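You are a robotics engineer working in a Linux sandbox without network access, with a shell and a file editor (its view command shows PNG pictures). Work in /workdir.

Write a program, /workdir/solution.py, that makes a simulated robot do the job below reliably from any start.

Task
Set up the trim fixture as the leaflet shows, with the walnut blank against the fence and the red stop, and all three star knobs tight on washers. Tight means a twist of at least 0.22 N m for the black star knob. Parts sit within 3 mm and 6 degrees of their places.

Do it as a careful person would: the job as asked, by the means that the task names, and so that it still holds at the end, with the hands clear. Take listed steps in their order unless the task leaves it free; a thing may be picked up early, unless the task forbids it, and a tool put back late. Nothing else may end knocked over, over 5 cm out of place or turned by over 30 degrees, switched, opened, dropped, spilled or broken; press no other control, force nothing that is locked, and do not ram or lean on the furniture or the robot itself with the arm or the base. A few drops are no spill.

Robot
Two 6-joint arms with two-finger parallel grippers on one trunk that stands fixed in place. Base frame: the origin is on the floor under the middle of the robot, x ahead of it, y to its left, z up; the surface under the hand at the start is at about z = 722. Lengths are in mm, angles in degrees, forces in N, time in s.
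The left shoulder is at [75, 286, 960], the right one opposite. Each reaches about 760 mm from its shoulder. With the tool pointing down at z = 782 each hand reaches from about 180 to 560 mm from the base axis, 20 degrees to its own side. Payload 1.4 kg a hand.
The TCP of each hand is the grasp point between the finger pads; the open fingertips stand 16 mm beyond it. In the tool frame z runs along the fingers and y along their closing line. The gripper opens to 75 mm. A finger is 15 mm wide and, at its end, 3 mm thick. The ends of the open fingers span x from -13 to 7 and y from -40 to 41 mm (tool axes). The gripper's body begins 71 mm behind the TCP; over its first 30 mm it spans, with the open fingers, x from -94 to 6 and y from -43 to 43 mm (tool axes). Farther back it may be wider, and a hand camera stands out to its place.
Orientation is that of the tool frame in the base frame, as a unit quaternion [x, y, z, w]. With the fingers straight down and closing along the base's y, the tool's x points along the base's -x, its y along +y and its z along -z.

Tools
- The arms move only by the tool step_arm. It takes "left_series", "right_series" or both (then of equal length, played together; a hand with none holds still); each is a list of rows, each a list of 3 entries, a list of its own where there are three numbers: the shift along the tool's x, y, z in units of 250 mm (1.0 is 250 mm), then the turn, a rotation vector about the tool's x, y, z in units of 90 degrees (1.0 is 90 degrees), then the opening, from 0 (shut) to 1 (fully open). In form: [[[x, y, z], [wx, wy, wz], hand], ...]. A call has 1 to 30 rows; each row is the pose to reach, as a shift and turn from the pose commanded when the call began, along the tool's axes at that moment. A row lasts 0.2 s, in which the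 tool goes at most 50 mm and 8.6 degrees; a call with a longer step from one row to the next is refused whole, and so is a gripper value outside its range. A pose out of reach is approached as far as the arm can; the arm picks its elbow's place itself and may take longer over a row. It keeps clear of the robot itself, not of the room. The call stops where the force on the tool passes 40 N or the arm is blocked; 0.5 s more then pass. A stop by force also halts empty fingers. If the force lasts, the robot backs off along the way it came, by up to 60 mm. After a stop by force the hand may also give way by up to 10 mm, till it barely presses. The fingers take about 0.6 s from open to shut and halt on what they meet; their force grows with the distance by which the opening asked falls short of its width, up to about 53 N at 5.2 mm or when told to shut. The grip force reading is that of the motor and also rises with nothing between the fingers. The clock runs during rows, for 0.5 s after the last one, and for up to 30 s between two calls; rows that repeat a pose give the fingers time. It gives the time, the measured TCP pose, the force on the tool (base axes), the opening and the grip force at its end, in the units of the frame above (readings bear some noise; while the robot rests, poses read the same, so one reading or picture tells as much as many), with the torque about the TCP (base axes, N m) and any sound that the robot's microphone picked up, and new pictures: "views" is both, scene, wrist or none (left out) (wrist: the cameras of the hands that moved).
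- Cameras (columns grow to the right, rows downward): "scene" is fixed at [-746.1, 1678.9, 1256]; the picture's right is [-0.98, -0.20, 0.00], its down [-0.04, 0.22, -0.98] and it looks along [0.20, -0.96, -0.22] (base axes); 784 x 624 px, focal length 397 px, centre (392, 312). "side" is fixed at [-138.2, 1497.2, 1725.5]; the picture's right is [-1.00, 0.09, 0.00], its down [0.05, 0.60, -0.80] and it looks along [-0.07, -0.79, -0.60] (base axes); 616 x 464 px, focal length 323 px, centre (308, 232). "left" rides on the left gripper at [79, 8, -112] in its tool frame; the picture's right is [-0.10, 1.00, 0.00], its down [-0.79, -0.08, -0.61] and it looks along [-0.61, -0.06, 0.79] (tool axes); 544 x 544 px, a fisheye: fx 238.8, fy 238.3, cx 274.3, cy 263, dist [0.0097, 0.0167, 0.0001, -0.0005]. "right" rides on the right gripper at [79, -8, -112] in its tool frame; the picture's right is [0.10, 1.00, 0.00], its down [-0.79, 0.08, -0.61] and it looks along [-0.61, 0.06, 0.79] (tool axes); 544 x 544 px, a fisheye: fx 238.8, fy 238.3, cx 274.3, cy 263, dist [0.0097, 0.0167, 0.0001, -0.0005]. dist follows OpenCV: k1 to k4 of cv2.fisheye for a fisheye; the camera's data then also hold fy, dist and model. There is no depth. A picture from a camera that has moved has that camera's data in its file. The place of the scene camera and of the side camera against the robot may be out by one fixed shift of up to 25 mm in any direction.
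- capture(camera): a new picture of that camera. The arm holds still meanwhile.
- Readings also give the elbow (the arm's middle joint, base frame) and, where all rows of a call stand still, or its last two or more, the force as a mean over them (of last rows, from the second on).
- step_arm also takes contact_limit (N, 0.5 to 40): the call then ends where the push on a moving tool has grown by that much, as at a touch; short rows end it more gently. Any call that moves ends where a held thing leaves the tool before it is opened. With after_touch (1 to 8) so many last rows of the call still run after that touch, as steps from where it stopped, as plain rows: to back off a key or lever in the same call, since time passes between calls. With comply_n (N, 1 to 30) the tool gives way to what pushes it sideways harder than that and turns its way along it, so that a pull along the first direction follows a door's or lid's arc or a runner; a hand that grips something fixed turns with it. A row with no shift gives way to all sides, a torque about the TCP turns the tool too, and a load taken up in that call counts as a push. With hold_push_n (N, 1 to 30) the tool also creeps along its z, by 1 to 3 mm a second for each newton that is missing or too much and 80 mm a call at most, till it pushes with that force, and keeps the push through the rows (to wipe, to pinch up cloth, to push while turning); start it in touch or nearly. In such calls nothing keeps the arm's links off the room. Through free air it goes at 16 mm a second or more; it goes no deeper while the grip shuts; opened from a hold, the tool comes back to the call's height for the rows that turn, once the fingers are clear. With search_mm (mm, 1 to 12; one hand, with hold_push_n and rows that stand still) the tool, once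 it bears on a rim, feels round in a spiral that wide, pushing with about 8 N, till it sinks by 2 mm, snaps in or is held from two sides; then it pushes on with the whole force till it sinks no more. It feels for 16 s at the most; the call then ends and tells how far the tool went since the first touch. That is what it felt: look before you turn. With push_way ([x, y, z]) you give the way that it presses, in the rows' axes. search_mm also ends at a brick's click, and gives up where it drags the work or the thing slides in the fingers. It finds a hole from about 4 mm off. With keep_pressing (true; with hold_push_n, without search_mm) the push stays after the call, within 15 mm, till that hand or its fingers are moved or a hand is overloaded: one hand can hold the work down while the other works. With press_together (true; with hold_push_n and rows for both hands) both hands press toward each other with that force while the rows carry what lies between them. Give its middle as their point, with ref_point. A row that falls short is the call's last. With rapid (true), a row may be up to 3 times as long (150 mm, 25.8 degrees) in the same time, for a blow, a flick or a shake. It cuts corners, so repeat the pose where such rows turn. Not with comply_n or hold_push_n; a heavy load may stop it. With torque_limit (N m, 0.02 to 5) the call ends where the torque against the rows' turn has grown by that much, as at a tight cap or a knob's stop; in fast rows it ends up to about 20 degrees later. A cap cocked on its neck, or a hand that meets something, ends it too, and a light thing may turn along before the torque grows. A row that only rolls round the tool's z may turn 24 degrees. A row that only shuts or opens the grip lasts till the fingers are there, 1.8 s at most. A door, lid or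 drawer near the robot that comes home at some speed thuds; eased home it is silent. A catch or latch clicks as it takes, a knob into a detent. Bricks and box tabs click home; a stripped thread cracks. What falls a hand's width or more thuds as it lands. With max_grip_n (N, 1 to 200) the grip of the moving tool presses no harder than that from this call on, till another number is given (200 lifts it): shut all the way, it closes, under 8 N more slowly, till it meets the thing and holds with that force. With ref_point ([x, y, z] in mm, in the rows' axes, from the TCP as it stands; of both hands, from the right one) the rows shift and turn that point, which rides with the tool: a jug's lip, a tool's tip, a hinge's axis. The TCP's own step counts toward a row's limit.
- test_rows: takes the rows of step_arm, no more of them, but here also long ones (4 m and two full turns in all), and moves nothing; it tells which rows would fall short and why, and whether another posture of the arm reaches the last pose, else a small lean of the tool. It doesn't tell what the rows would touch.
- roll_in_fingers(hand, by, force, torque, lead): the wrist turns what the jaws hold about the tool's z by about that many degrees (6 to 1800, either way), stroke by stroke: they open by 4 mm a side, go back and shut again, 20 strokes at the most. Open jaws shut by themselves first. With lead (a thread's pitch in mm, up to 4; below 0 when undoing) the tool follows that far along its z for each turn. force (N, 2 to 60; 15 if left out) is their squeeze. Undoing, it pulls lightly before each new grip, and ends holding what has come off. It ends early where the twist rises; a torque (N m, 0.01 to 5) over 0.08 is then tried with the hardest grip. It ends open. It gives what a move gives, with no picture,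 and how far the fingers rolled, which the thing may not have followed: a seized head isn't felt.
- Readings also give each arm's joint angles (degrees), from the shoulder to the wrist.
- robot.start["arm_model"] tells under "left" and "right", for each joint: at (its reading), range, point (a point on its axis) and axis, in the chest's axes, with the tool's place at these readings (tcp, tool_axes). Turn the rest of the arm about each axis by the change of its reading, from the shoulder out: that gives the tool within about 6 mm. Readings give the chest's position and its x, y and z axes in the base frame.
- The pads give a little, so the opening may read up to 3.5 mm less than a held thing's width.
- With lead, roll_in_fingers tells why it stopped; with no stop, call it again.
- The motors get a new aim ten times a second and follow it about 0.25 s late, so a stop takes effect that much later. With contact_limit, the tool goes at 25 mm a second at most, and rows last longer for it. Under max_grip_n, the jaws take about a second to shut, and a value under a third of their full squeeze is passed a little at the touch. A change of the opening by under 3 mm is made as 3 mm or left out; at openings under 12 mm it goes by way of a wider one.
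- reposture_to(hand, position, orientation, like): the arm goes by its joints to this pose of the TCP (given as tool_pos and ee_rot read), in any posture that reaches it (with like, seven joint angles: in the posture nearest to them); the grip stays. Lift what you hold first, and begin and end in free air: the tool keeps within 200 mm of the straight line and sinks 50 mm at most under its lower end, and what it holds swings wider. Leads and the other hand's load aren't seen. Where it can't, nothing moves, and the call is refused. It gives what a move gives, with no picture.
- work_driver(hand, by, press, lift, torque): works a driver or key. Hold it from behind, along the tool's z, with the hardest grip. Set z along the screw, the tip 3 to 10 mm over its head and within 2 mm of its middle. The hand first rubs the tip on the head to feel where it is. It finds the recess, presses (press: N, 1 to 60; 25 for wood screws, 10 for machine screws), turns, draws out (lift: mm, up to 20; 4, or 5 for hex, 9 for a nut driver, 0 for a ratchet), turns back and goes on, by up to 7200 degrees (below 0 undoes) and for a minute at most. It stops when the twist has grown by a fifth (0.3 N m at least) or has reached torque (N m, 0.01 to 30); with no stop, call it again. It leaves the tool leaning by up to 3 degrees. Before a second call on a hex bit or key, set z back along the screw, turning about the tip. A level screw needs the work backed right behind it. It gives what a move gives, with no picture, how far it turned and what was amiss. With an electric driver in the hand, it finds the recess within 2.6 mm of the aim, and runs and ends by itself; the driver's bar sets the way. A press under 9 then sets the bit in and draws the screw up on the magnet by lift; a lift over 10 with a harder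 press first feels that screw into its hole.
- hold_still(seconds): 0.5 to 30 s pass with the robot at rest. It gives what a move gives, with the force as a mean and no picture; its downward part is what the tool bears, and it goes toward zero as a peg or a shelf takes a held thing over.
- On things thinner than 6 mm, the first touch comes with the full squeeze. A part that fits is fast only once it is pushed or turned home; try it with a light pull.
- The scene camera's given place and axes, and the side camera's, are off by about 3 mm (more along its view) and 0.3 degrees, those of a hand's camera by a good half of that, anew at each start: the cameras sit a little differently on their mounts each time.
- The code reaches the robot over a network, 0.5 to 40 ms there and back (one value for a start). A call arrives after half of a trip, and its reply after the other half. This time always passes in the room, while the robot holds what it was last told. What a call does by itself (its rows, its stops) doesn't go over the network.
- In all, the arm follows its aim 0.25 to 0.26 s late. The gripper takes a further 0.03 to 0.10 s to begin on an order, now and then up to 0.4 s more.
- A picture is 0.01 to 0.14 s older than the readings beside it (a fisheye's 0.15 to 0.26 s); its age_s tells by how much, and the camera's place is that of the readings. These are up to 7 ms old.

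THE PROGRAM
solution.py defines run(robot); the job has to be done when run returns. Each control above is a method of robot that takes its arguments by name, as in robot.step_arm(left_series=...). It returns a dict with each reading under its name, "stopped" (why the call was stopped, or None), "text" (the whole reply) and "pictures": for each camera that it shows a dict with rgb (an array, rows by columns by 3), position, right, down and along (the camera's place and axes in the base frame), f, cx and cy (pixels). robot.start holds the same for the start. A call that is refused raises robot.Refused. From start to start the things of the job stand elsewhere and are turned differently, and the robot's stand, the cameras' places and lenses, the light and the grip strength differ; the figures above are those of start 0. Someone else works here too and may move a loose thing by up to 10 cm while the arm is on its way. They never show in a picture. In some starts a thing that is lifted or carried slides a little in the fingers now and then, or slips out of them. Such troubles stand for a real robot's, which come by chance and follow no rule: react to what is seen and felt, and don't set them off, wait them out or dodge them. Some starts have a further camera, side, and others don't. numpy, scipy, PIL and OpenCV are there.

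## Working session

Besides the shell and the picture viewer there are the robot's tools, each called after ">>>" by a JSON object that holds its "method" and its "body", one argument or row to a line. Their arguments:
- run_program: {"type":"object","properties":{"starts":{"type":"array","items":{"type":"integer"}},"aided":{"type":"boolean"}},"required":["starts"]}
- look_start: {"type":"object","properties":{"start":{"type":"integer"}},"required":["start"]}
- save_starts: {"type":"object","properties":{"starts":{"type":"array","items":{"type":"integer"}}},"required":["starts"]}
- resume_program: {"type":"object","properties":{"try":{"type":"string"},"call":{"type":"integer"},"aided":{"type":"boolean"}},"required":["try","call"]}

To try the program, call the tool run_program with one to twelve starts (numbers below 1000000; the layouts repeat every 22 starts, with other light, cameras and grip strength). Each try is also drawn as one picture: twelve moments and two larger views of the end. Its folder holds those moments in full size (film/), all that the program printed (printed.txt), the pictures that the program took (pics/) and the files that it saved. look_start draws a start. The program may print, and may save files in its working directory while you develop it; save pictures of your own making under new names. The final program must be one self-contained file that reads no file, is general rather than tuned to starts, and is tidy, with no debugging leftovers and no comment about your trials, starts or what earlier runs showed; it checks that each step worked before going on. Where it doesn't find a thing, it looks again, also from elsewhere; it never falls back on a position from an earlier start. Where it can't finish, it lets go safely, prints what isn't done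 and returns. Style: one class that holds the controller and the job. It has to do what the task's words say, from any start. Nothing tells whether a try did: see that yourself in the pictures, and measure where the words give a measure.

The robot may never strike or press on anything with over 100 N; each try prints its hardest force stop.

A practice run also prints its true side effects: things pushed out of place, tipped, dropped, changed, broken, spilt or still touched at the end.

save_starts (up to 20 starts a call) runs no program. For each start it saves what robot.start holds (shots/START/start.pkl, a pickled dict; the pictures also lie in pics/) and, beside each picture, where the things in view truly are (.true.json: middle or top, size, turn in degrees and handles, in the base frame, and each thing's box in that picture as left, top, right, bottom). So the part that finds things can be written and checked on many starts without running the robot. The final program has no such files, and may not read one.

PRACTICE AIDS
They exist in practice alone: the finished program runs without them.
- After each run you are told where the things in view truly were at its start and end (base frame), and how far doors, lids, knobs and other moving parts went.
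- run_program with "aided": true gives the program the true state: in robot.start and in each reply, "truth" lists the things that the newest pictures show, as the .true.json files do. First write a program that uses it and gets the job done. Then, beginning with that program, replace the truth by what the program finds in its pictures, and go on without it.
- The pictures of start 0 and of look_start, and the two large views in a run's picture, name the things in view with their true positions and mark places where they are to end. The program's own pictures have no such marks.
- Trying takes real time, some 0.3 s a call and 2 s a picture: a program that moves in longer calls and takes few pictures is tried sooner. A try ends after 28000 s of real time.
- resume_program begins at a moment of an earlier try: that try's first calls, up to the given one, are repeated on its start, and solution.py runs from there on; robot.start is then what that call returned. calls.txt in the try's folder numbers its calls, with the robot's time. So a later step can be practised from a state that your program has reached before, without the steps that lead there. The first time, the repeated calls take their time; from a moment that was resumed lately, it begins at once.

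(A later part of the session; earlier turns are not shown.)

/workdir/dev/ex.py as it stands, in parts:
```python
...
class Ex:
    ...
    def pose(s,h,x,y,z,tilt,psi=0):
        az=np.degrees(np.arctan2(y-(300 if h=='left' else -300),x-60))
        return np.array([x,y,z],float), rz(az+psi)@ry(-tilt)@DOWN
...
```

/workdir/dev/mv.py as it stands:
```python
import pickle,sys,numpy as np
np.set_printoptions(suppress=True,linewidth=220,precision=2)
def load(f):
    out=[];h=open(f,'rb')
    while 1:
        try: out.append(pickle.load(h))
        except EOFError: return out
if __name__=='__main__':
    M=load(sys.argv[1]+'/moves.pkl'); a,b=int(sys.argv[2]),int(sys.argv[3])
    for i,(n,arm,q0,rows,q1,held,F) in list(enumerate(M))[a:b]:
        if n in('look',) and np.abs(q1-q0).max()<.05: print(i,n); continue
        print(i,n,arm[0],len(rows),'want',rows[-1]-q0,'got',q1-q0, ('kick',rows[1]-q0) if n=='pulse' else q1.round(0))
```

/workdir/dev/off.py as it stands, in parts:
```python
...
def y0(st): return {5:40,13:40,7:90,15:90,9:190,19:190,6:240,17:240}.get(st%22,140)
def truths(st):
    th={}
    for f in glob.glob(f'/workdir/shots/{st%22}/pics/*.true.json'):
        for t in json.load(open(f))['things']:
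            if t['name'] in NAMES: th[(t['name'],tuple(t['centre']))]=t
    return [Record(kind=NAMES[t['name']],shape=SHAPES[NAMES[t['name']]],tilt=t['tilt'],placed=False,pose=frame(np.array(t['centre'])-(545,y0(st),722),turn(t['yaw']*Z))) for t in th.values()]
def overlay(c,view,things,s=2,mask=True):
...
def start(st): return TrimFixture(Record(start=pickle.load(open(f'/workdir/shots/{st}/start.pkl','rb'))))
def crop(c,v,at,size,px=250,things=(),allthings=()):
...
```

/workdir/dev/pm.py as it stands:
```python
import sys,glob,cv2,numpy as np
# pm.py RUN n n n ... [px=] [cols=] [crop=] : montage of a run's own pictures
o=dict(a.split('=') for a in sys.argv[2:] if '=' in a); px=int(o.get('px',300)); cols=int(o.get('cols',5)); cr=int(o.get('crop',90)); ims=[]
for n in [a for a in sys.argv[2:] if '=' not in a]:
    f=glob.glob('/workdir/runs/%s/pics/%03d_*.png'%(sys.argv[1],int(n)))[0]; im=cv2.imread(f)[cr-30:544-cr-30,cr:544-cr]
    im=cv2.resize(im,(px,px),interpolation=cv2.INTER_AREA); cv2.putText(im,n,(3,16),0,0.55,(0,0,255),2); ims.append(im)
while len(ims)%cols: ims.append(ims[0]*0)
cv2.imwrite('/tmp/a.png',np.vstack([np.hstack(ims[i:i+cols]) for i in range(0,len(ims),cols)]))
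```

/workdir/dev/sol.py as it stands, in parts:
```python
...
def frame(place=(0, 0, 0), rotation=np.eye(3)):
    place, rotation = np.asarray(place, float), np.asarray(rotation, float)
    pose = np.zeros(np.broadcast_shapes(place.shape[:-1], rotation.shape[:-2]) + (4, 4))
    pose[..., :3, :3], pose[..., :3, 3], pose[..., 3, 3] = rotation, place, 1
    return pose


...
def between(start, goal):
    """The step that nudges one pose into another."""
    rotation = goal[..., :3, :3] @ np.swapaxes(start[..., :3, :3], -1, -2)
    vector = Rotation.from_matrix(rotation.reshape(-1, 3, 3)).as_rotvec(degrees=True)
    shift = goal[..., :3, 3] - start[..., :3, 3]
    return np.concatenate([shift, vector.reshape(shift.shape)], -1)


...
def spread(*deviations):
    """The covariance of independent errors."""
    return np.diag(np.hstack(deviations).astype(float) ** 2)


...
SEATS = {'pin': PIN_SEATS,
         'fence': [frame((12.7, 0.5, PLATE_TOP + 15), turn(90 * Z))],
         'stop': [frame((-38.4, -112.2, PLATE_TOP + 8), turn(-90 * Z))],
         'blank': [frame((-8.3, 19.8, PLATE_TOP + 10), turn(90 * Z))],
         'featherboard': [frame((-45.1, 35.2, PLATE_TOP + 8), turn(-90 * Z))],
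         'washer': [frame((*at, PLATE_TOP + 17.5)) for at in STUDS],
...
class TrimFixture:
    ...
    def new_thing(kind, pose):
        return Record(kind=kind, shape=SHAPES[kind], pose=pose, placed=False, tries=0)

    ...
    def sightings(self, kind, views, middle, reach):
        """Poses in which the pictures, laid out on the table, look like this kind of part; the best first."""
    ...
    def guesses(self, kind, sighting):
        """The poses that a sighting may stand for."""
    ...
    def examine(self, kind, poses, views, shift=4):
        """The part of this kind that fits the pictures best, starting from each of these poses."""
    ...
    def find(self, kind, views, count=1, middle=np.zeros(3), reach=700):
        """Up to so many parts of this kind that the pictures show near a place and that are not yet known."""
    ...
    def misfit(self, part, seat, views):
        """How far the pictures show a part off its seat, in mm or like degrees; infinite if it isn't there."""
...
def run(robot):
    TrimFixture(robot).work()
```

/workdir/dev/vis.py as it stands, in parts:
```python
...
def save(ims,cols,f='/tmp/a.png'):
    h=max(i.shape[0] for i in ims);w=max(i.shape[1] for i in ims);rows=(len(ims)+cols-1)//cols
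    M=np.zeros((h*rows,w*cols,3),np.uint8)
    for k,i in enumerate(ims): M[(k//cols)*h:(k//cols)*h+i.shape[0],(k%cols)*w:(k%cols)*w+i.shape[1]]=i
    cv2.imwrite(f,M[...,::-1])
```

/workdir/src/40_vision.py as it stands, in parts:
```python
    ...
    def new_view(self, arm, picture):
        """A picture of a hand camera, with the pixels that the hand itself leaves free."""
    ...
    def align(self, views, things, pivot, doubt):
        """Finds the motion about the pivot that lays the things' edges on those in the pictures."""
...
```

```bash
cd /workdir; cat src/20_kin.py; cat dev/e6.py dev/e8.py; cat build.py
```

```text
    # Kinematics

    @staticmethod
    def forward(arm, joints, stand=frame()):
        """The tool's pose and Jacobian and the joints' points and axes, for any stack of angles."""
        steps = turn((joints - arm.at)[..., None] * arm.axes)
        links = frame(arm.points - (steps @ arm.points[..., None])[..., 0], steps)
        chain, points, axes = stand, [], []
        for index in range(6):
            chain = chain @ links[..., index, :, :]
            points.append(carry(chain, arm.points[index]))
            axes.append(chain[..., :3, :3] @ arm.axes[index])
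        pose, points, axes = chain @ arm.home, np.stack(points, -2), np.stack(axes, -2)
        sweep = np.radians(np.cross(axes, pose[..., None, :3, 3] - points))
        return Record(pose=pose, points=points, axes=axes,
                      jacobian=np.swapaxes(np.concatenate([sweep, axes], -1), -1, -2))

    @staticmethod
    def torques(state, place, force, first=6):
        """What a force at a place asks of the first so many joints, in N m."""
        moments = np.cross(place[..., None, :] - state.points, force) / 1000
        return (moments * state.axes).sum(-1) * (np.arange(6) < first)

    def bending(self, arm, joints):
        """How far the true joint angles lie from their readings, and the terms that make that up."""
        state = self.forward(arm, joints)
        points = np.moveaxis(state.points, -2, 0)
        masses = [(1.0, (points[1] + points[2]) / 2, 2), (0.9, (points[2] + points[3]) / 2, 3),
                  (0.5, points[4], 5), (0.8, carry(state.pose, (-44, 0, -100)), 6)]
        load = sum(self.torques(state, place, -9.81 * mass * Z, first) for mass, place, first in masses)
        travel = (joints - (0, 50, 65, 55, 90, 0)) / 60
        return arm.hidden[OFFSET] + arm.hidden[SAG] * load + arm.hidden[SCALE] * travel, load, travel

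    def stickiness(self, arm, joints):
        """Each joint's friction against its usual one; the shoulder's grows with its load."""
        return 1 + SHOULDER * (0.075 * np.abs(self.bending(arm, joints)[1]) - 0.7)

    def state(self, arm, joints=None):
        """Where the arm truly is on the board at these readings, as far as that is known."""
        joints = arm.joints if joints is None else joints
        state = self.forward(arm, joints + self.bending(arm, joints)[0], self.stand(arm))
        state.pose = nudge(state.pose, arm.hidden[LOCAL])
        return state

    @staticmethod
    def stand(arm):
        return nudge(arm.stand, arm.hidden[STAND])

    def base(self, arm):
        return carry(self.stand(arm), arm.points[0])

    def tool(self, arm):
        return self.state(arm).pose

    def camera(self, arm):
        return self.tool(arm) @ nudge(arm.mount, arm.hidden[MOUNT])

    def inverse(self, arm, poses, near=None):
        """The readings that bring the tool to these poses, and how many degrees of room they leave."""
        stand, poses = self.stand(arm), nudge(poses, -arm.hidden[LOCAL])
        if near is None:
            local = np.linalg.inv(stand) @ poses
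            wrist = carry(local, (-44, 0, -160)) - arm.points[0]
            bearing = np.degrees(np.arctan2(wrist[..., 1], wrist[..., 0]))
            heading = np.degrees(np.arctan2(-local[..., 0, 1], local[..., 1, 1]))
            near = np.zeros(poses.shape[:-2] + (6,)) + (0, 55, 70, 55, 90, 0)
            near[..., 0], near[..., 5] = -arm.side * bearing, arm.side * ((heading - bearing + 180) % 360 - 180)
        joints = np.array(np.broadcast_to(near, poses.shape[:-2] + (6,)))
        low, high = arm.limits + self.bending(arm, arm.joints)[0]
        low[2] = 28
        weights = np.array([1, 1, 1, 4, 4, 4])
        for _ in range(14):
            state = self.forward(arm, joints, stand)
            error = between(state.pose, poses) * weights
            if np.abs(error).max() < 0.01:
                break
            slope = state.jacobian * weights[:, None]
            back = np.swapaxes(slope, -1, -2)
            step = np.linalg.solve(back @ slope + 0.003 * np.eye(6), back @ error[..., None])[..., 0]
            joints = np.clip(joints + step / np.maximum(1, np.abs(step).max(-1, keepdims=True) / 25), low, high)
        room = np.minimum(joints - low, high - joints)
        room = np.minimum(room.min(-1), np.maximum(room[..., 2] - 7, 0))
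        room = np.where(np.abs(error).max(-1) < 0.3, room, -1)
        return joints - self.bending(arm, joints - self.bending(arm, joints)[0])[0], room

    def camera_slope(self, arm):
        """How the camera's pose changes with each of the arm's hidden errors."""
        state, stand, camera = self.state(arm), self.stand(arm), self.camera(arm)
        _, load, travel = self.bending(arm, arm.joints)

        def about(pivot, axes):
            lever = np.radians(np.cross(axes.T, camera[:3, 3] - pivot).T)
            return np.block([[axes, lever], [np.zeros((3, 3)), axes]])

        at_tool = about(state.pose[:3, 3], np.eye(3))
        by_joint = at_tool @ state.jacobian
        return np.hstack([by_joint, by_joint * load, by_joint * travel, about(stand[:3, 3], np.eye(3)),
                          about(camera[:3, 3], state.pose[:3, :3]), at_tool])

    @staticmethod
    def forget(arm):
        """Lets the local part of the arm's error fade with the way gone since its last picture."""
        kept = np.ones(36)
        kept[LOCAL] = 0.9 * np.exp(-np.abs(arm.joints - arm.seen_at).max() / 30)
        arm.hidden = arm.hidden * kept
        arm.doubt = arm.doubt * np.outer(kept, kept)
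        arm.doubt[LOCAL, LOCAL] += LOCAL_ERROR * (1 - kept[-1] ** 2)
        arm.seen_at = arm.joints

def run(robot):
    c=Dev(robot)
    try: c.work()
    except Exception: c.note(traceback.format_exc()); print(traceback.format_exc()[-200:])
    c.note('END t=%.0f real=%.0f cpu=%.0f'%(c.reply['time'],time.time()-c.t0,time.process_time()))
def run(robot):
    t=robot.start['time']
    src,n,st=('025_start306',5,306) if abs(t-887)<8 else ('025_start306',8,306) if abs(t-1144)<8 else ('025_start295',3,295)
    c=Dev(robot,'/workdir/runs/%s/ck_%d.pkl'%(src,n)); c.st=st; c.failures=[]
    for a in c.arms: c.read(a); a.opening=a.width; a.held=None; a.aim=c.forward(a,a.joints).pose
    try:
        if n==5:
            c.recover(); b=[p for p in c.parts if p.kind=='blank'][0]; seat=frame(SEATS['blank'][0][:3,3],b.pose[:3,:3].round())
            c.check_seat(b,seat,c.butt_up(b,seat))
        elif n==8: c.attempt(c.fit,'washer',SEATS['washer'][2])
        else: c.attempt(c.fit,'stop',SEATS['stop'][0])
    except Exception: c.note(traceback.format_exc()); print(traceback.format_exc()[-200:])
    c.note('END t=%.0f real=%.0f cpu=%.0f'%(c.reply['time'],time.time()-c.t0,time.process_time()))
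import glob,sys,re
s=''.join(open(f).read() for f in sorted(glob.glob('/workdir/src/*.py')))
open('/workdir/dev/sol.py','w').write(s)
if len(sys.argv)>1 and sys.argv[1]!='final':
    s+="\n\nimport sys as _sys; _sys.path.insert(0,'/workdir/dev')\n"+open('/workdir/dev/harness.py').read()+open('/workdir/dev/%s.py'%sys.argv[1]).read()
elif len(sys.argv)>1:
    s=re.sub(r'    def (note|mark)\(.*\n        pass\n\n?','',s)
    s=re.sub(r'(?m)^ +self\.(note|mark)\(.*\n','',s)
    s=re.sub(r'\n{4,}','\n\n\n',s).replace('\n\n\n    ','\n\n    ')
if len(sys.argv)>1: open('/workdir/solution.py','w').write(s)
compile(s,'solution.py','exec')
```

```bash
cd /workdir; cat dev/harness.py; ls runs/031_start1026; cat runs/031_start1026/printed.txt; ls runs/031_start1026/pics | grep png | tail -60 | tr '\n' ' '; head -5 runs/031_start1026/calls.txt; wc -l runs/031_start1026/calls.txt
```

```text
import pickle, time, json, glob, os, traceback
np.set_printoptions(suppress=True,linewidth=220,precision=1)
NAMES={'brass dowel pin':'pin','beech fence bar':'fence','red stop block':'stop','walnut edging blank':'blank','yellow featherboard':'featherboard','thick steel washer':'washer','black star knob':'knob'}
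class Proxy:
    def __init__(s,r): s._r=r; s.n=0; s.start=r.start; s.Refused=r.Refused; s.truth={}
    def __getattr__(s,k):
        f=getattr(s._r,k)
        def g(**kw):
            s.n+=1; r=f(**kw)
            if isinstance(r,dict) and r.get('truth'): s.truth=r['truth']
            return r
        return g
def _y0(st): return {5:40,13:40,7:90,15:90,9:190,19:190,6:240,17:240}.get(st%22,140)
class Dev(TrimFixture):
    def __init__(s,robot,ckpt=None):
        s.st=int(os.path.basename(os.getcwd()).split('start')[1].split('_')[0]) if 'start' in os.getcwd() else -1
        s.f=open('log.txt','w',buffering=1); s.vf=open('views.pkl','wb'); s.mf=open('moves.pkl','wb'); s.t0=time.time(); s.nv=0
        if ckpt:
            d=pickle.load(open(ckpt,'rb')); s.__dict__.update(d['state']); s.robot=Proxy(robot); s.robot.n=d['n']; s.reply=robot.start; s.hand_clouds={}
            for t in s.fixed+s.parts: t.shape=SHAPES[t.kind]
        else: super().__init__(Proxy(robot))
    def note(s,*w):
        if w[0]=='MISHAP' and not isinstance(w[1],Mishap): print(traceback.format_exc(),file=s.f)
        print('%d'%s.robot.n,*[np.round(x,2) if isinstance(x,(float,np.floating)) else x for x in w],file=s.f)
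    def mark(s,name):
        st={k:v for k,v in s.__dict__.items() if k not in('robot','f','vf','mf','reply','hand_clouds','t0','nv')}
        pickle.dump(dict(state=st,n=s.robot.n),open('ck_%s.pkl'%name,'wb')); s.note('== CKPT',name,'t=%.0f real=%.0f cpu=%.0f'%(s.reply['time'],time.time()-s.t0,time.process_time()))
    def locate(s,view):
        before=view.pose; fit=super().locate(view); view.n=s.nv; s.nv+=1
        s.note('  view',view.n,view.arm.name[0],'%d/%d'%(fit.merit,fit.count) if fit else None,between(before,view.pose))
        a=view.arm
        pickle.dump(dict(n=view.n,call=s.robot.n,arm=a.name,png=cv2.imencode('.png',s.reply['pictures'][a.name]['rgb'])[1],pose=view.pose,before=before,tool=s.tool(a),joints=a.joints,width=a.width,free=np.packbits(view.free),lens=view.lens,focal=view.focal,centre=view.centre,parts=[(t.kind,(view.pose@a.grasp if a.held is t else t.pose),t.placed,a.held is t) for t in s.parts],truth=s.robot.truth),s.vf); s.vf.flush()
        return fit
    def refine(s,part,views,doubt):
        before=part.pose; fit=super().refine(part,views,doubt)
        s.note('  refine',part.kind,'%d/%d'%(fit.merit,fit.count) if fit else None,between(before,part.pose),'at',part.pose[:3,3]); return fit
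    def play(s,arm,rows,**o):
        q0=arm.joints; super().play(arm,rows,**o)
        pickle.dump((_sys._getframe(1).f_code.co_name,arm.name,q0,np.array(rows),arm.joints,arm.held.kind if arm.held else None,arm.force),s.mf); s.mf.flush()
    def true_parts(s):
        th={}
        for f in glob.glob(f'/workdir/shots/{s.st%22}/pics/*.true.json'):
            for t in json.load(open(f))['things']:
                if t['name'] in NAMES: th[(t['name'],tuple(t['centre']))]=t
        s.parts=[s.new_thing(NAMES[t['name']],frame(np.array(t['centre'])-(545,_y0(s.st),722)+(0,0,.5*('washer' in t['name'])),turn(t['yaw']*Z)@turn((t['tilt'] if t['tilt']>20 else 0)*X))) for t in th.values()]
    def told(s,tag=''):
        a=[a for a in s.arms if a.held]
        s.note(tag,*[(x.held.pose[:3,3],between(frame(),x.held.pose)[3:].round(1).tolist() if 0 else x.held.pose[:3,2]*57.3,'F',x.force,'w',x.width) for x in a],[l for l in s.reply['text'].split('\n') if 'sound' in l or 'hear' in l])
def tk(c,near,kind='knob'):
    """truth nearest to a place (world)"""
    T=c.robot.truth
    if not T: return None
    L=T if isinstance(T,list) else [t for v in T.values() for t in (v['things'] if isinstance(v,dict) else v)]
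    L=[t for t in L if NAMES.get(t['name'])==kind]
    if not L: return None
    o=np.array([545,_y0(c.st),722]); t=min(L,key=lambda t:np.linalg.norm(t['centre']-o-near))
    return 'TRUE',(t['centre']-o).tolist(),t['yaw'],t['tilt'],{k:v for k,v in t.items() if k not in('name','centre','size','yaw','tilt','box','foot_top_z')}
def sounds(c): return [l for l in c.reply['text'].split('\n') if 'sound' in l or 'hear' in l or 'click' in l or 'crack' in l]

def _misfit(s,part,seat,views):
    r=TrimFixture.misfit(s,part,seat,views); s.note('   seat-truth',len(views),part.pose[:3,3],tk(s,seat[:3,3],part.kind)); return r
Dev.misfit=_misfit
def _confirm(s,part,view):
    try: TrimFixture.confirm(s,part,view)
    finally: s.note('   hover-truth',part.pose[:3,3],tk(s,part.pose[:3,3],part.kind))
Dev.confirm=_confirm
calls.txt
film
film.png
pics
printed.txt
solution.py
Trying again, since the fence could not be lined up.
Trying again, since the blank is not on its seat.
Trying again, since neither hand can take the blank.
Trying again, since neither hand can take the blank.
Trying again, since neither hand can take the blank.
Trying again, since neither hand can take the blank.
Trying again, since neither hand can take the blank.
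Trying again, since neither hand can take the blank.
Gave up, since it went wrong too often. Not done: blank, featherboard, washer, washer, washer, knob, knob, knob.
245_left.png 251_left.png 255_left.png 257_left.png 262_left.png 267_left.png 270_left.png 273_left.png 276_left.png 278_left.png 280_left.png 287_left.png 289_left.png 291_left.png 300_left.png 303_left.png 306_left.png 312_right.png 314_right.png 317_left.png 327_left.png 330_left.png 332_left.png 337_left.png 340_left.png 342_left.png 345_left.png 350_left.png 354_left.png 357_left.png 361_left.png 364_left.png 369_left.png 372_left.png 378_left.png 380_left.png 382_left.png 392_left.png 395_left.png 398_left.png 402_left.png 413_left.png 418_left.png 421_left.png 441_left.png 443_left.png 445_left.png 447_left.png 454_left.png 456_left.png 462_left.png 464_left.png 471_left.png 473_left.png 479_left.png 481_left.png 488_left.png 490_left.png 496_left.png 498_left.png 1 0.8 s reposture_to
2 1.8 s hold_still
3 2.5 s reposture_to
4 3.5 s hold_still
5 4.2 s step_arm
458 runs/031_start1026/calls.txt
```

```bash
cd /workdir; python3 dev/pm.py 031_start1026 392 395 398 402 413 418 421 441 443 445 447 454 456 462 464 px=340 cols=5
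```

```text
(no output)
```

View /tmp/a.png

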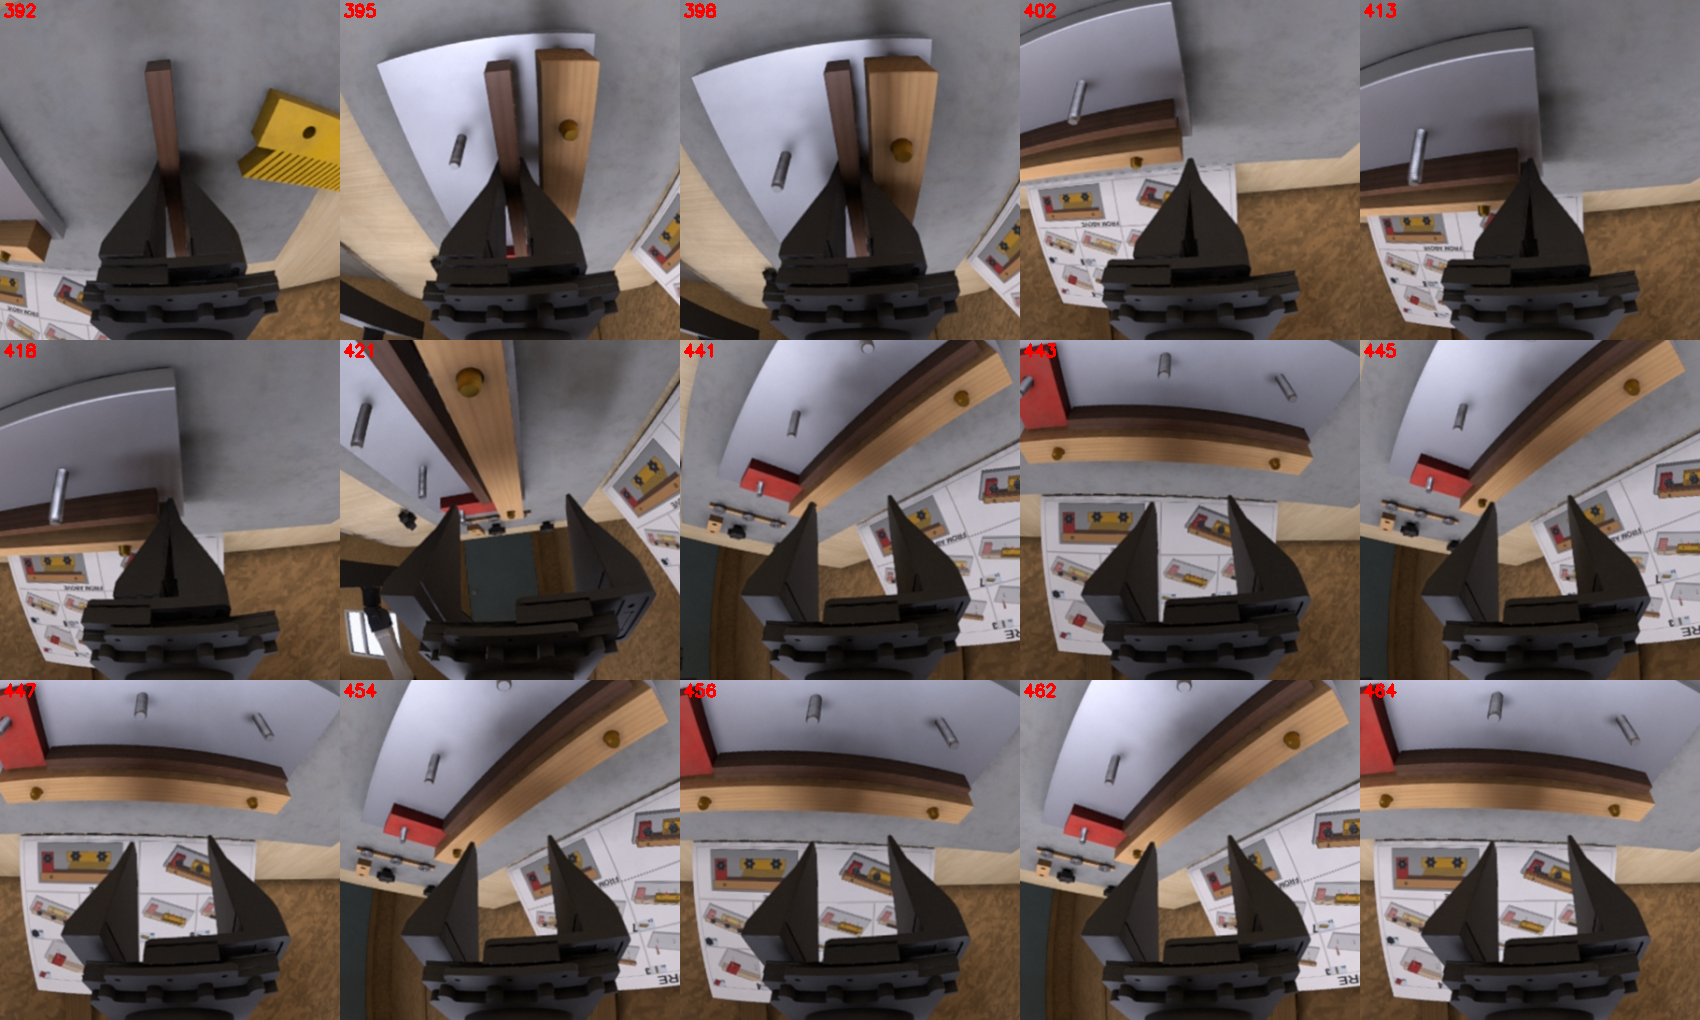

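```bash
cd /workdir; cat runs/031_start1026/pics/441_left.json; echo; cat dev/t33.py; cat dev/t46.py; cat dev/lv.py; sed -n 400,450p runs/031_start1026/calls.txt | tr '\n' ';'
```

```text
{"position": [456.0, 251.7, 916.0], "right": [0.7857, 0.6184, -0.0177], "down": [0.3038, -0.3606, 0.8818], "along": [0.5389, -0.6982, -0.4712], "f": 238.8, "cx": 274.3, "cy": 263.0, "fy": 238.3, "dist": [0.0097, 0.0167, 0.0001, -0.0005], "model": "fisheye", "age_s": 0.177}
from off import *
import sys
class U(pickle.Unpickler):
    def find_class(s,m,n):
        return super().find_class(m,n)
def ck(run,n):
    c=start(0); d=pickle.load(open(f'/workdir/runs/{run}/ck_{n}.pkl','rb')); c.__dict__.update(d['state'])
    for t in c.fixed+c.parts: t.shape=SHAPES[t.kind]
    c.__dict__.setdefault("failures",[]); return c
if __name__=='__main__':
  for f in sorted(glob.glob('/workdir/runs/02[12]*/ck_2.pkl')):
    run=f.split('/')[-2]; c=ck(run,2); st=int(run.split('start')[1])
    L=[l.split() for l in open(f'/workdir/runs/{run}/log.txt') if 'PLAN fence' in l][0]
    print(run,st%22,*[(c.base(a)+(545,y0(st),722))[:2].round() for a in c.arms],'yaw %.1f'%np.degrees(np.arctan2(c.stand(c.arms[0])[1,0],c.stand(c.arms[0])[0,0])),c.arms[0].hidden[OFFSET],L[3:])
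  a=c.arms[0]; print(a.limits); a.hidden*=0
  for j4 in (13,20,24,28,32,38,45,55):
    q=np.array([0,60,j4,60,90,0.]); 
    P=c.forward(a,np.array([[0,j2,j4,60,90,0] for j2 in np.arange(40,100,.5)])).points[:,4]; i=np.abs(P[:,2]-722-235).argmin(); print(j4,(P[i]-a.points[0]).round(),end=' ')
from t33 import *
from lv import getviews
np.set_printoptions(precision=1)
def show(F): return [(round(float(p.likeness),2),p.pose[:3,3].round(1).tolist(),int(np.degrees(np.arccos(abs(p.pose[2,2]))))) for p in F]
V=getviews('/workdir/runs/025_start295'); c=ck('025_start295',3); c.parts=[t for t in c.parts if t.kind!='stop']
ims=[]
for ns,at in (((123,124),(-209,-8,25)),((126,127),(-209,-8,25)),((128,129),(-270,0,12))):
    vs=[V[n] for n in ns]; t0=time.time()
    print(ns,[s[:3,3].round().tolist() for s in c.sightings('stop',vs,np.array(at),190)][:3]); F=c.find('stop',vs,1,np.array(at),190); print(show(F),'%.1fs'%(time.time()-t0))
    ims+=[crop(c,v,(-209,-8,20),130,200,F) for v in vs]
V=getviews('/workdir/runs/025_start306'); c=ck('025_start306',8); c.parts=[t for t in c.parts if t.kind!='washer' or t.placed]
for ns,at in (((173,174),(-30,-262,25)),((176,177),(-18,-271,25))):
    vs=[V[n] for n in ns]; t0=time.time()
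    print(ns,[s[:3,3].round().tolist() for s in c.sightings('washer',vs,np.array(at),160)][:3]); F=c.find('washer',vs,1,np.array(at),160); print(show(F),'%.1fs'%(time.time()-t0))
    ims+=[crop(c,v,(-20,-272,19),60,200,F) for v in vs]
save(ims,5)
from off import *
from mv import load
import sys
def getviews(run):
    out={}
    for d in load(run+'/views.pkl'):
        im=cv2.imdecode(d['png'],1)
        v=Record(**d); v.raw=im; v.image=cv2.GaussianBlur(im.astype(np.float32),(0,0),0.6); v.free=np.unpackbits(d['free'])[:im.shape[0]*im.shape[1]].reshape(im.shape[:2])>0; v.tints={}
        out[v.n]=v
    return out
def things_of(v): return [Record(kind=k,shape=SHAPES[k],pose=p,placed=pl,held=h) for k,p,pl,h in v.parts]
def grid(ims,cols):
    while len(ims)%cols: ims.append(ims[0]*0)
    return np.vstack([np.hstack(ims[i:i+cols]) for i in range(0,len(ims),cols)])
if __name__=='__main__':
    # lv.py run views... [size=..] [at=x,y,z] [ov=0/1]
    o=dict(a.split('=') for a in sys.argv[2:] if '=' in a); ns=[int(a) for a in sys.argv[2:] if '=' not in a]
    V=getviews('/workdir/runs/'+sys.argv[1]); c=start(0); ims=[]
    for n in ns:
        v=V[n if n>=0 else max(V)+1+n]; T=things_of(v); held=[t for t in T if t.held]
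        if 'size' in o:
            at=eval(o['at']) if 'at' in o else (held[0].pose[:3,3] if held else v.tool[:3,3])
            for ov in ([0,1] if o.get('ov','2')=='2' else [int(o['ov'])]):
                im=crop(c,v,at,float(o['size']),int(o.get('px',300)),(T+c.fixed)*ov)
                cv2.putText(im,'#%d'%v.n,(3,26),0,0.42,(255,0,0)); ims.append(im)
        else:
            im=overlay(c,v,(T+c.fixed)*int(o.get('ov',1)),int(o.get('s',1))); cv2.putText(im,'#%d'%v.n,(3,16),0,0.5,(255,0,0)); ims.append(im)
    save(ims,min(len(ims),int(o.get('cols',4 if 'size' in o else 2))))
400 719.7 s step_arm;401 720.4 s step_arm;402 721.2 s reposture_to;403 722.2 s hold_still;404 722.9 s reposture_to;405 723.9 s hold_still;406 726.9 s step_arm;407 727.5 s step_arm;408 730.6 s step_arm;409 731.3 s step_arm;410 741.8 s reposture_to;411 742.8 s hold_still;412 743.5 s reposture_to;413 744.5 s hold_still;414 747.5 s step_arm;415 748.2 s step_arm;416 751.2 s step_arm;417 751.9 s step_arm;418 762.4 s reposture_to;419 763.4 s hold_still;420 764.1 s reposture_to;421 765.1 s hold_still;422 768.1 s step_arm;423 768.8 s step_arm;424 771.8 s step_arm;425 772.5 s step_arm;426 783.3 s reposture_to;427 784.3 s hold_still;428 785.0 s reposture_to;429 786.0 s hold_still;430 789.0 s step_arm;431 789.7 s step_arm;432 792.7 s step_arm;433 793.4 s step_arm;434 804.1 s reposture_to;435 805.1 s hold_still;436 805.9 s reposture_to;437 806.9 s hold_still;438 809.9 s step_arm;439 810.5 s step_arm;440 813.6 s step_arm;441 814.3 s step_arm;442 825.5 s reposture_to;443 826.5 s hold_still;444 827.1 s reposture_to;445 828.1 s hold_still;446 831.1 s step_arm;447 831.8 s step_arm;448 834.9 s step_arm;449 835.5 s step_arm;450 846.8 s reposture_to;
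```

```bash
cd /workdir; cat dev/off.py; ls shots | tr '\n' ' '
```

```text
from sol import *
import pickle,json,glob,time
from vis import save
np.set_printoptions(suppress=True,linewidth=200,precision=1)
NAMES={'brass dowel pin':'pin','beech fence bar':'fence','red stop block':'stop','walnut edging blank':'blank','yellow featherboard':'featherboard','thick steel washer':'washer','black star knob':'knob'}
def y0(st): return {5:40,13:40,7:90,15:90,9:190,19:190,6:240,17:240}.get(st%22,140)
def truths(st):
    th={}
    for f in glob.glob(f'/workdir/shots/{st%22}/pics/*.true.json'):
        for t in json.load(open(f))['things']:
            if t['name'] in NAMES: th[(t['name'],tuple(t['centre']))]=t
    return [Record(kind=NAMES[t['name']],shape=SHAPES[NAMES[t['name']]],tilt=t['tilt'],placed=False,pose=frame(np.array(t['centre'])-(545,y0(st),722),turn(t['yaw']*Z))) for t in th.values()]
def overlay(c,view,things,s=2,mask=True):
    im=cv2.resize(view.image.clip(0,255).astype(np.uint8),None,fx=s,fy=s,interpolation=cv2.INTER_CUBIC)
    eye=view.pose[:3,3]
    for t in things:
        P,W,k=c.edges(t,eye); ok=np.ones(len(P),bool)
        for o in things: ok&=~c.hidden_by(o,eye,P,-0.3)
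        for p in (c.project(view,P[ok])+.5)*s-.5:
            if np.abs(p).max()<1e4: cv2.circle(im,tuple(np.round(p*16).astype(int)),8,(255,0,255),-1,cv2.LINE_AA,4)
    if mask:
        cs,_=cv2.findContours(cv2.resize(view.free.astype(np.uint8),None,fx=s,fy=s),cv2.RETR_LIST,cv2.CHAIN_APPROX_NONE); cv2.drawContours(im,cs,-1,(0,255,0),1)
    return im
def start(st): return TrimFixture(Record(start=pickle.load(open(f'/workdir/shots/{st}/start.pkl','rb'))))
def crop(c,v,at,size,px=250,things=(),allthings=()):
    eye=v.pose[:3,3]; at=np.array(at,float); z=at-eye; D=np.linalg.norm(z); z/=D; x=unit(np.cross(z,Z)); y=np.cross(z,x)
    a=(np.arange(px)-px/2+.5)/px*size
    uv=c.project(v,at+a[None,:,None]*x+a[:,None,None]*y).astype(np.float32)
    im=cv2.remap(v.image.astype(np.float32),uv,None,cv2.INTER_LANCZOS4).clip(0,255).astype(np.uint8)
    for t in things:
        P,W,k=c.edges(t,eye); ok=np.ones(len(P),bool)
        for o in list(things)+list(allthings): ok&=~c.hidden_by(o,eye,P,-0.3)
        d=P[ok]-eye; d=d/(d@z)[:,None]*D
        for p in np.c_[d@x,d@y]/size*px+px/2-.5:
            if np.abs(p).max()<1e4: cv2.circle(im,tuple(np.round(p*16).astype(int)),12,(255,0,255) if t.kind!='stop' else (0,255,255),-1,cv2.LINE_AA,4)
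    cv2.putText(im,'%d el%d'%(D,np.degrees(np.arcsin(-z[2]))),(3,12),0,0.42,(0,0,255))
    return im
def allviews():
    V=pickle.load(open('/workdir/dev/views.pkl','rb'))
    for st,v in V: v.image=v.image.astype(np.float32)
    return V
0 1 10 11 12 13 14 15 16 17 18 19 2 20 21 22 23 3 4 5 6 7 8 9 
```

```bash
cd /workdir; python3 build.py; cat > dev/raw.py <<'E'
from off import *
def rawview(c,run,n,width=75,st=None,guess=None):
    f=glob.glob('/workdir/runs/%s/pics/%03d_*.png'%(run,n))[0]; side=f[:-4].split('_')[-1]
    p=json.load(open(f[:-3]+'json')); p['rgb']=cv2.imread(f)[...,::-1]
    st=st or int(run.split('start')[1]); arm=[a for a in c.arms if a.name==side][0]
    cam=frame(np.array(p['position'])-(545,y0(st),722),Rotation.from_matrix(np.transpose([p['right'],p['down'],p['along']])).as_matrix())
    arm.width=width; c.camera=lambda a:cam; c.tool=lambda a:cam@np.linalg.inv(arm.mount)
    v=c.new_view(arm,p); del c.camera,c.tool; v.read=cam; v.n=n
    if guess is not None: v.pose=guess@cam
    best=None
    for k in range(6 if guess is None else 2):
        s=(22,4) if guess is None else (5,1.2)
        fit=c.align([v],c.fixed,v.pose[:3,3],spread([s[0]]*3,[s[1]]*3))
        if fit and (best is None or fit.merit>best.merit): best=fit
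    v.pose=np.linalg.inv(best.motion)@v.pose
    fit=c.align([v],c.fixed,v.pose[:3,3],spread([1]*3,[.3]*3)); v.pose=np.linalg.inv(fit.motion)@v.pose
    v.q=(round(fit.merit),round(fit.count)); v.located=True; v.corr=v.pose@np.linalg.inv(cam)
    return v
E
cat > dev/t50.py <<'E'
from raw import *
c=start(0); c.parts=[c.new_thing(k,s) for k in ('pin','fence','stop') for s in SEATS[k]]
for p in c.parts: p.placed=True
c.note=lambda *w: print('   ',*w)
b=c.new_thing('blank',SEATS['blank'][0]); c.parts.append(b); ims=[]
V={n:rawview(c,'031_start1026',n,48) for n in (441,443,445,447)}
for n,v in V.items(): print(n,v.q,between(v.read,v.pose))
seat=SEATS['blank'][0]
for pr in ((441,443),(445,447)):
    vs=[V[n] for n in pr]
    for k in range(3): print(c.misfit(b,seat,vs))
    for v in vs:
        for at in ((-5,-90,40),(-5,130,40)): ims.append(crop(c,v,at,80,400,c.parts,c.fixed))
save(ims,4)
E
cd dev; export OMP_NUM_THREADS=1 OPENBLAS_NUM_THREADS=1; time python3 t50.py
```

```text
441 (205, 351) [-13.   -1.    1.4  -1.9  -5.5   1.2]
443 (150, 337) [-11.7  -5.    0.3  -2.6  -5.8   1. ]
445 (199, 338) [-12.6  -1.5   1.8  -1.9  -5.5   1.1]
447 (149, 334) [-11.8  -4.8   0.1  -2.6  -5.8   0.9]
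    SEAT blank 0.7085919774541536 [ 1.1  2.7  0.5  0.2 -2.3  0.2]
2.9361584438887705
    SEAT blank 0.7085919787206524 [ 1.1  2.7  0.5  0.2 -2.3  0.2]
2.936158470217348
    SEAT blank 0.7085919720641036 [ 1.1  2.7  0.5  0.2 -2.3  0.2]
2.936157699999098
    SEAT blank 0.684270806163093 [ 1.   2.7  0.6  0.3 -2.3  0.2]
2.951418396451749
    SEAT blank 0.6842708075371611 [ 1.   2.7  0.6  0.3 -2.3  0.2]
2.951418415186745
    SEAT blank 0.6842708036613755 [ 1.   2.7  0.6  0.3 -2.3  0.2]
2.951418269752255
real	0m3.892s
user	0m3.185s
sys	0m0.265s
```

View /tmp/a.png

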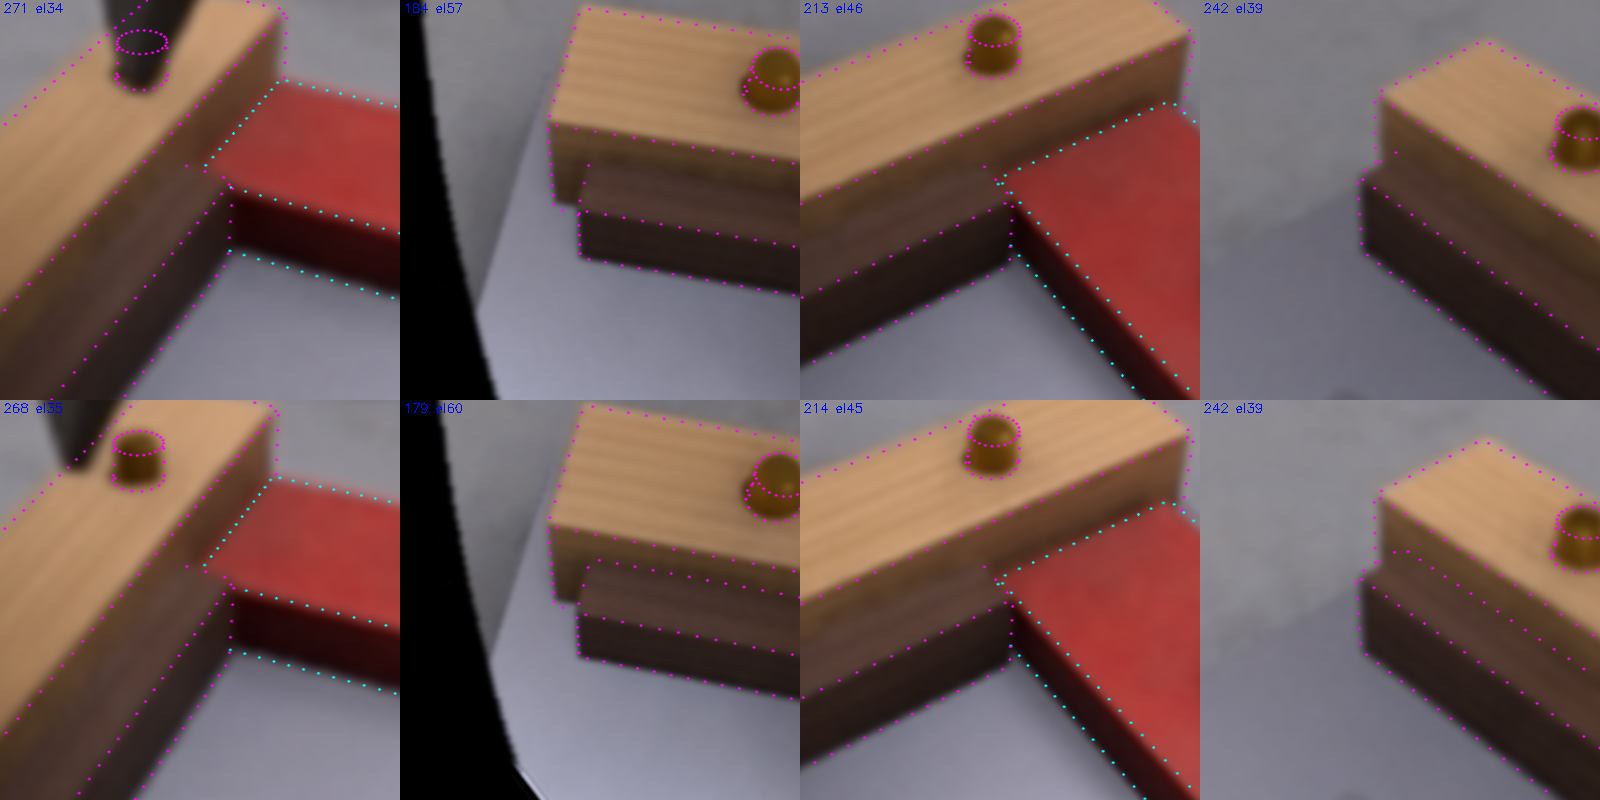

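```bash
cd /workdir; cat runs/031_start1019/printed.txt; ls runs/031_start1019/pics | grep png | awk -F_ '$1>=415 && $1<=500' | tr '\n' ' '; python3 dev/pm.py 031_start1019 $(ls runs/031_start1019/pics | grep png | awk -F_ '$1>=428 && $1<=470{print $1}' | head -10) px=340 cols=5 crop=30
```

```text
Trying again, since the left arm was stopped: stopped in row 10 (left hand): the force on the tool passed its limit at 40 N (the readings are from after the stop); the commanded pose is now the measured one.
Trying again, since the jaws do not get round the fence.
Trying again, since the blank is no longer where it was.
Trying again, since the blank is not on its seat.
Trying again, since neither hand can take the blank.
Trying again, since neither hand can take the blank.
Trying again, since neither hand can take the blank.
Trying again, since neither hand can take the blank.
Trying again, since neither hand can take the blank.
Gave up, since it went wrong too often. Not done: blank, featherboard, washer, washer, washer, knob, knob, knob.
416_right.png 419_right.png 421_right.png 423_right.png 428_right.png 431_right.png 439_left.png 441_left.png 443_left.png 449_left.png 451_left.png 453_left.png 458_left.png 461_left.png 464_left.png 468_left.png 492_left.png 
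```

View /tmp/a.png

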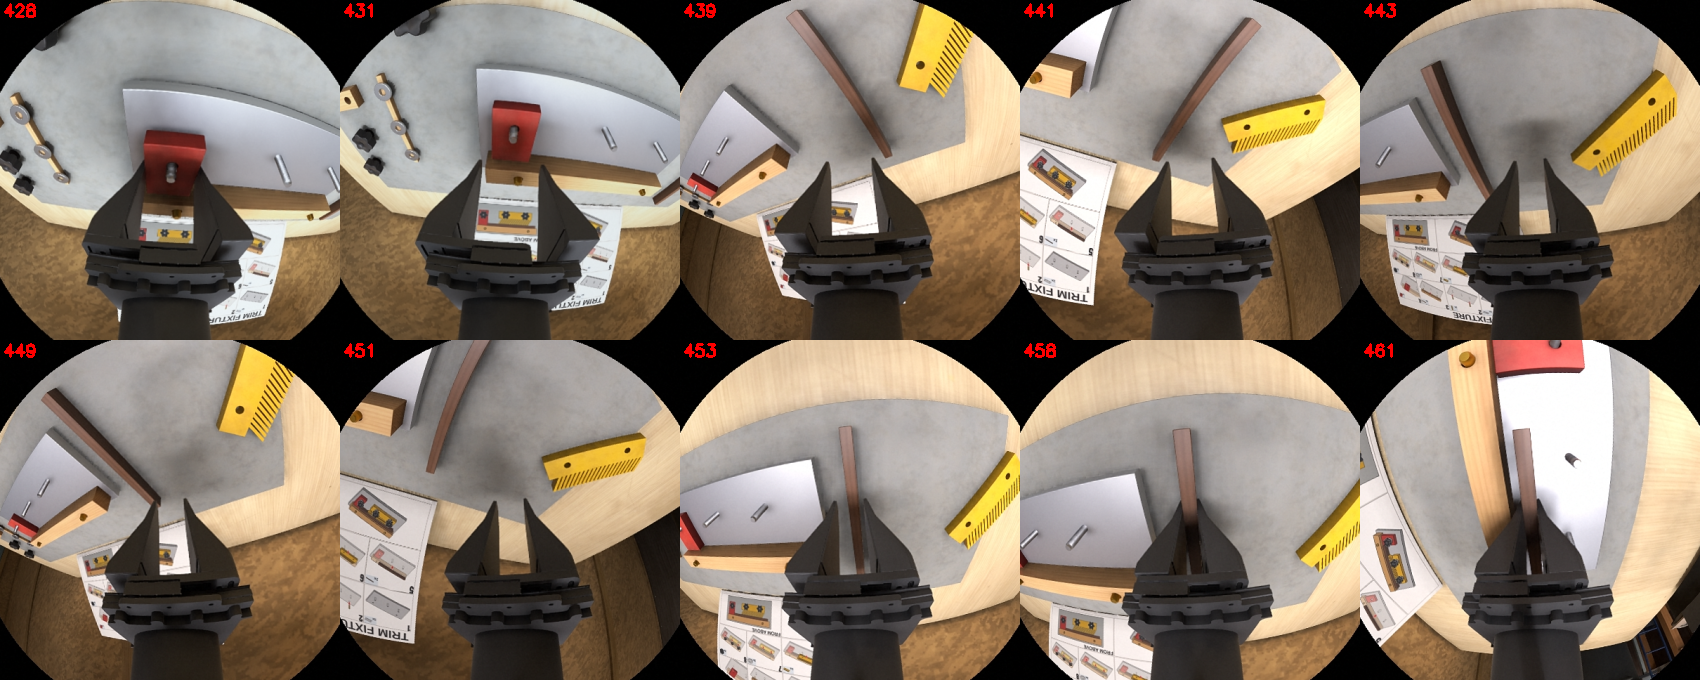

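```bash
cd /workdir; cat > dev/t51.py <<'E'
from raw import *
c=start(0); c.parts=[c.new_thing(k,s) for k in ('pin','fence','stop') for s in SEATS[k]]
for p in c.parts: p.placed=True
c.parts+=[t for t in truths(1019) if t.kind=='featherboard']
c.note=lambda *w: print('   ',*w)
V={n:rawview(c,'031_start1019',n,w) for n,w in ((439,36),(441,36),(443,24),(449,24),(451,24),(453,24),(458,12),(461,12),(464,12),(468,0))}
pickle.dump(V,open('/tmp/v1019.pkl','wb'))
for n,v in V.items(): print(n,v.q,between(v.read,v.pose))
E
cat > dev/t52.py <<'E'
from raw import *
c=start(0); c.parts=[c.new_thing(k,s) for k in ('pin','fence','stop') for s in SEATS[k]]
for p in c.parts: p.placed=True
c.parts+=[t for t in truths(1019) if t.kind=='featherboard']
V=pickle.load(open('/tmp/v1019.pkl','rb'))
def show(p): return (round(float(p.likeness),2),p.pose[:3,3].round(1).tolist(),np.degrees(np.arctan2(p.pose[1,0],p.pose[0,0])).round(1),int(np.degrees(np.arccos(abs(p.pose[2,2])))))
F=c.find('blank',[V[439],V[441]],1,np.array([0,270,25]),260); print(show(F[0])); at=F[0].pose[:3,3]
vs=[V[449],V[451]]
S=c.sightings('blank',vs,at,260); print([s[:3,3].round().tolist() for s in S])
for g in c.guesses('blank',S[0]): print(g[:3,3],show(c.examine('blank',[g],vs)))
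F=c.find('blank',vs,1,at,260); print(show(F[0]))
save([overlay(c,v,F,1) for v in vs+[V[453]]],3)
E
cd dev; export OMP_NUM_THREADS=1 OPENBLAS_NUM_THREADS=1; python3 t51.py; python3 t52.py
```

```text
439 (183, 329) [-7.2  7.5 -1.7 -0.6 -5.2 -2.1]
441 (85, 134) [-13.1   7.7   1.1  -0.7  -4.3  -2.2]
443 (116, 250) [-7.7  8.4 -1.4 -0.5 -4.9 -2.1]
449 (182, 327) [-7.2  7.9 -1.6 -0.6 -5.2 -2. ]
451 (91, 182) [-43.6 -16.8  26.1  -0.7  -4.3  -2.2]
453 (227, 365) [-10.8   7.1  -6.7  -2.1  -4.9  -1.6]
458 (164, 285) [-9.9  7.4 -6.4 -2.  -4.8 -1.5]
461 (143, 192) [-16.7   2.4   9.2  -2.2  -4.3  -1.7]
464 (137, 183) [-16.3   3.2   9.5  -2.2  -4.3  -1.6]
468 (157, 317) [-5.9  5.9  3.2 -0.5 -4.3 -2.4]Traceback (most recent call last):
  File "/workdir/dev/t52.py", line 7, in <module>
    F=c.find('blank',[V[439],V[441]],1,np.array([0,270,25]),260); print(show(F[0])); at=F[0].pose[:3,3]
                                                                             ~^^^
IndexError: list index out of range
```

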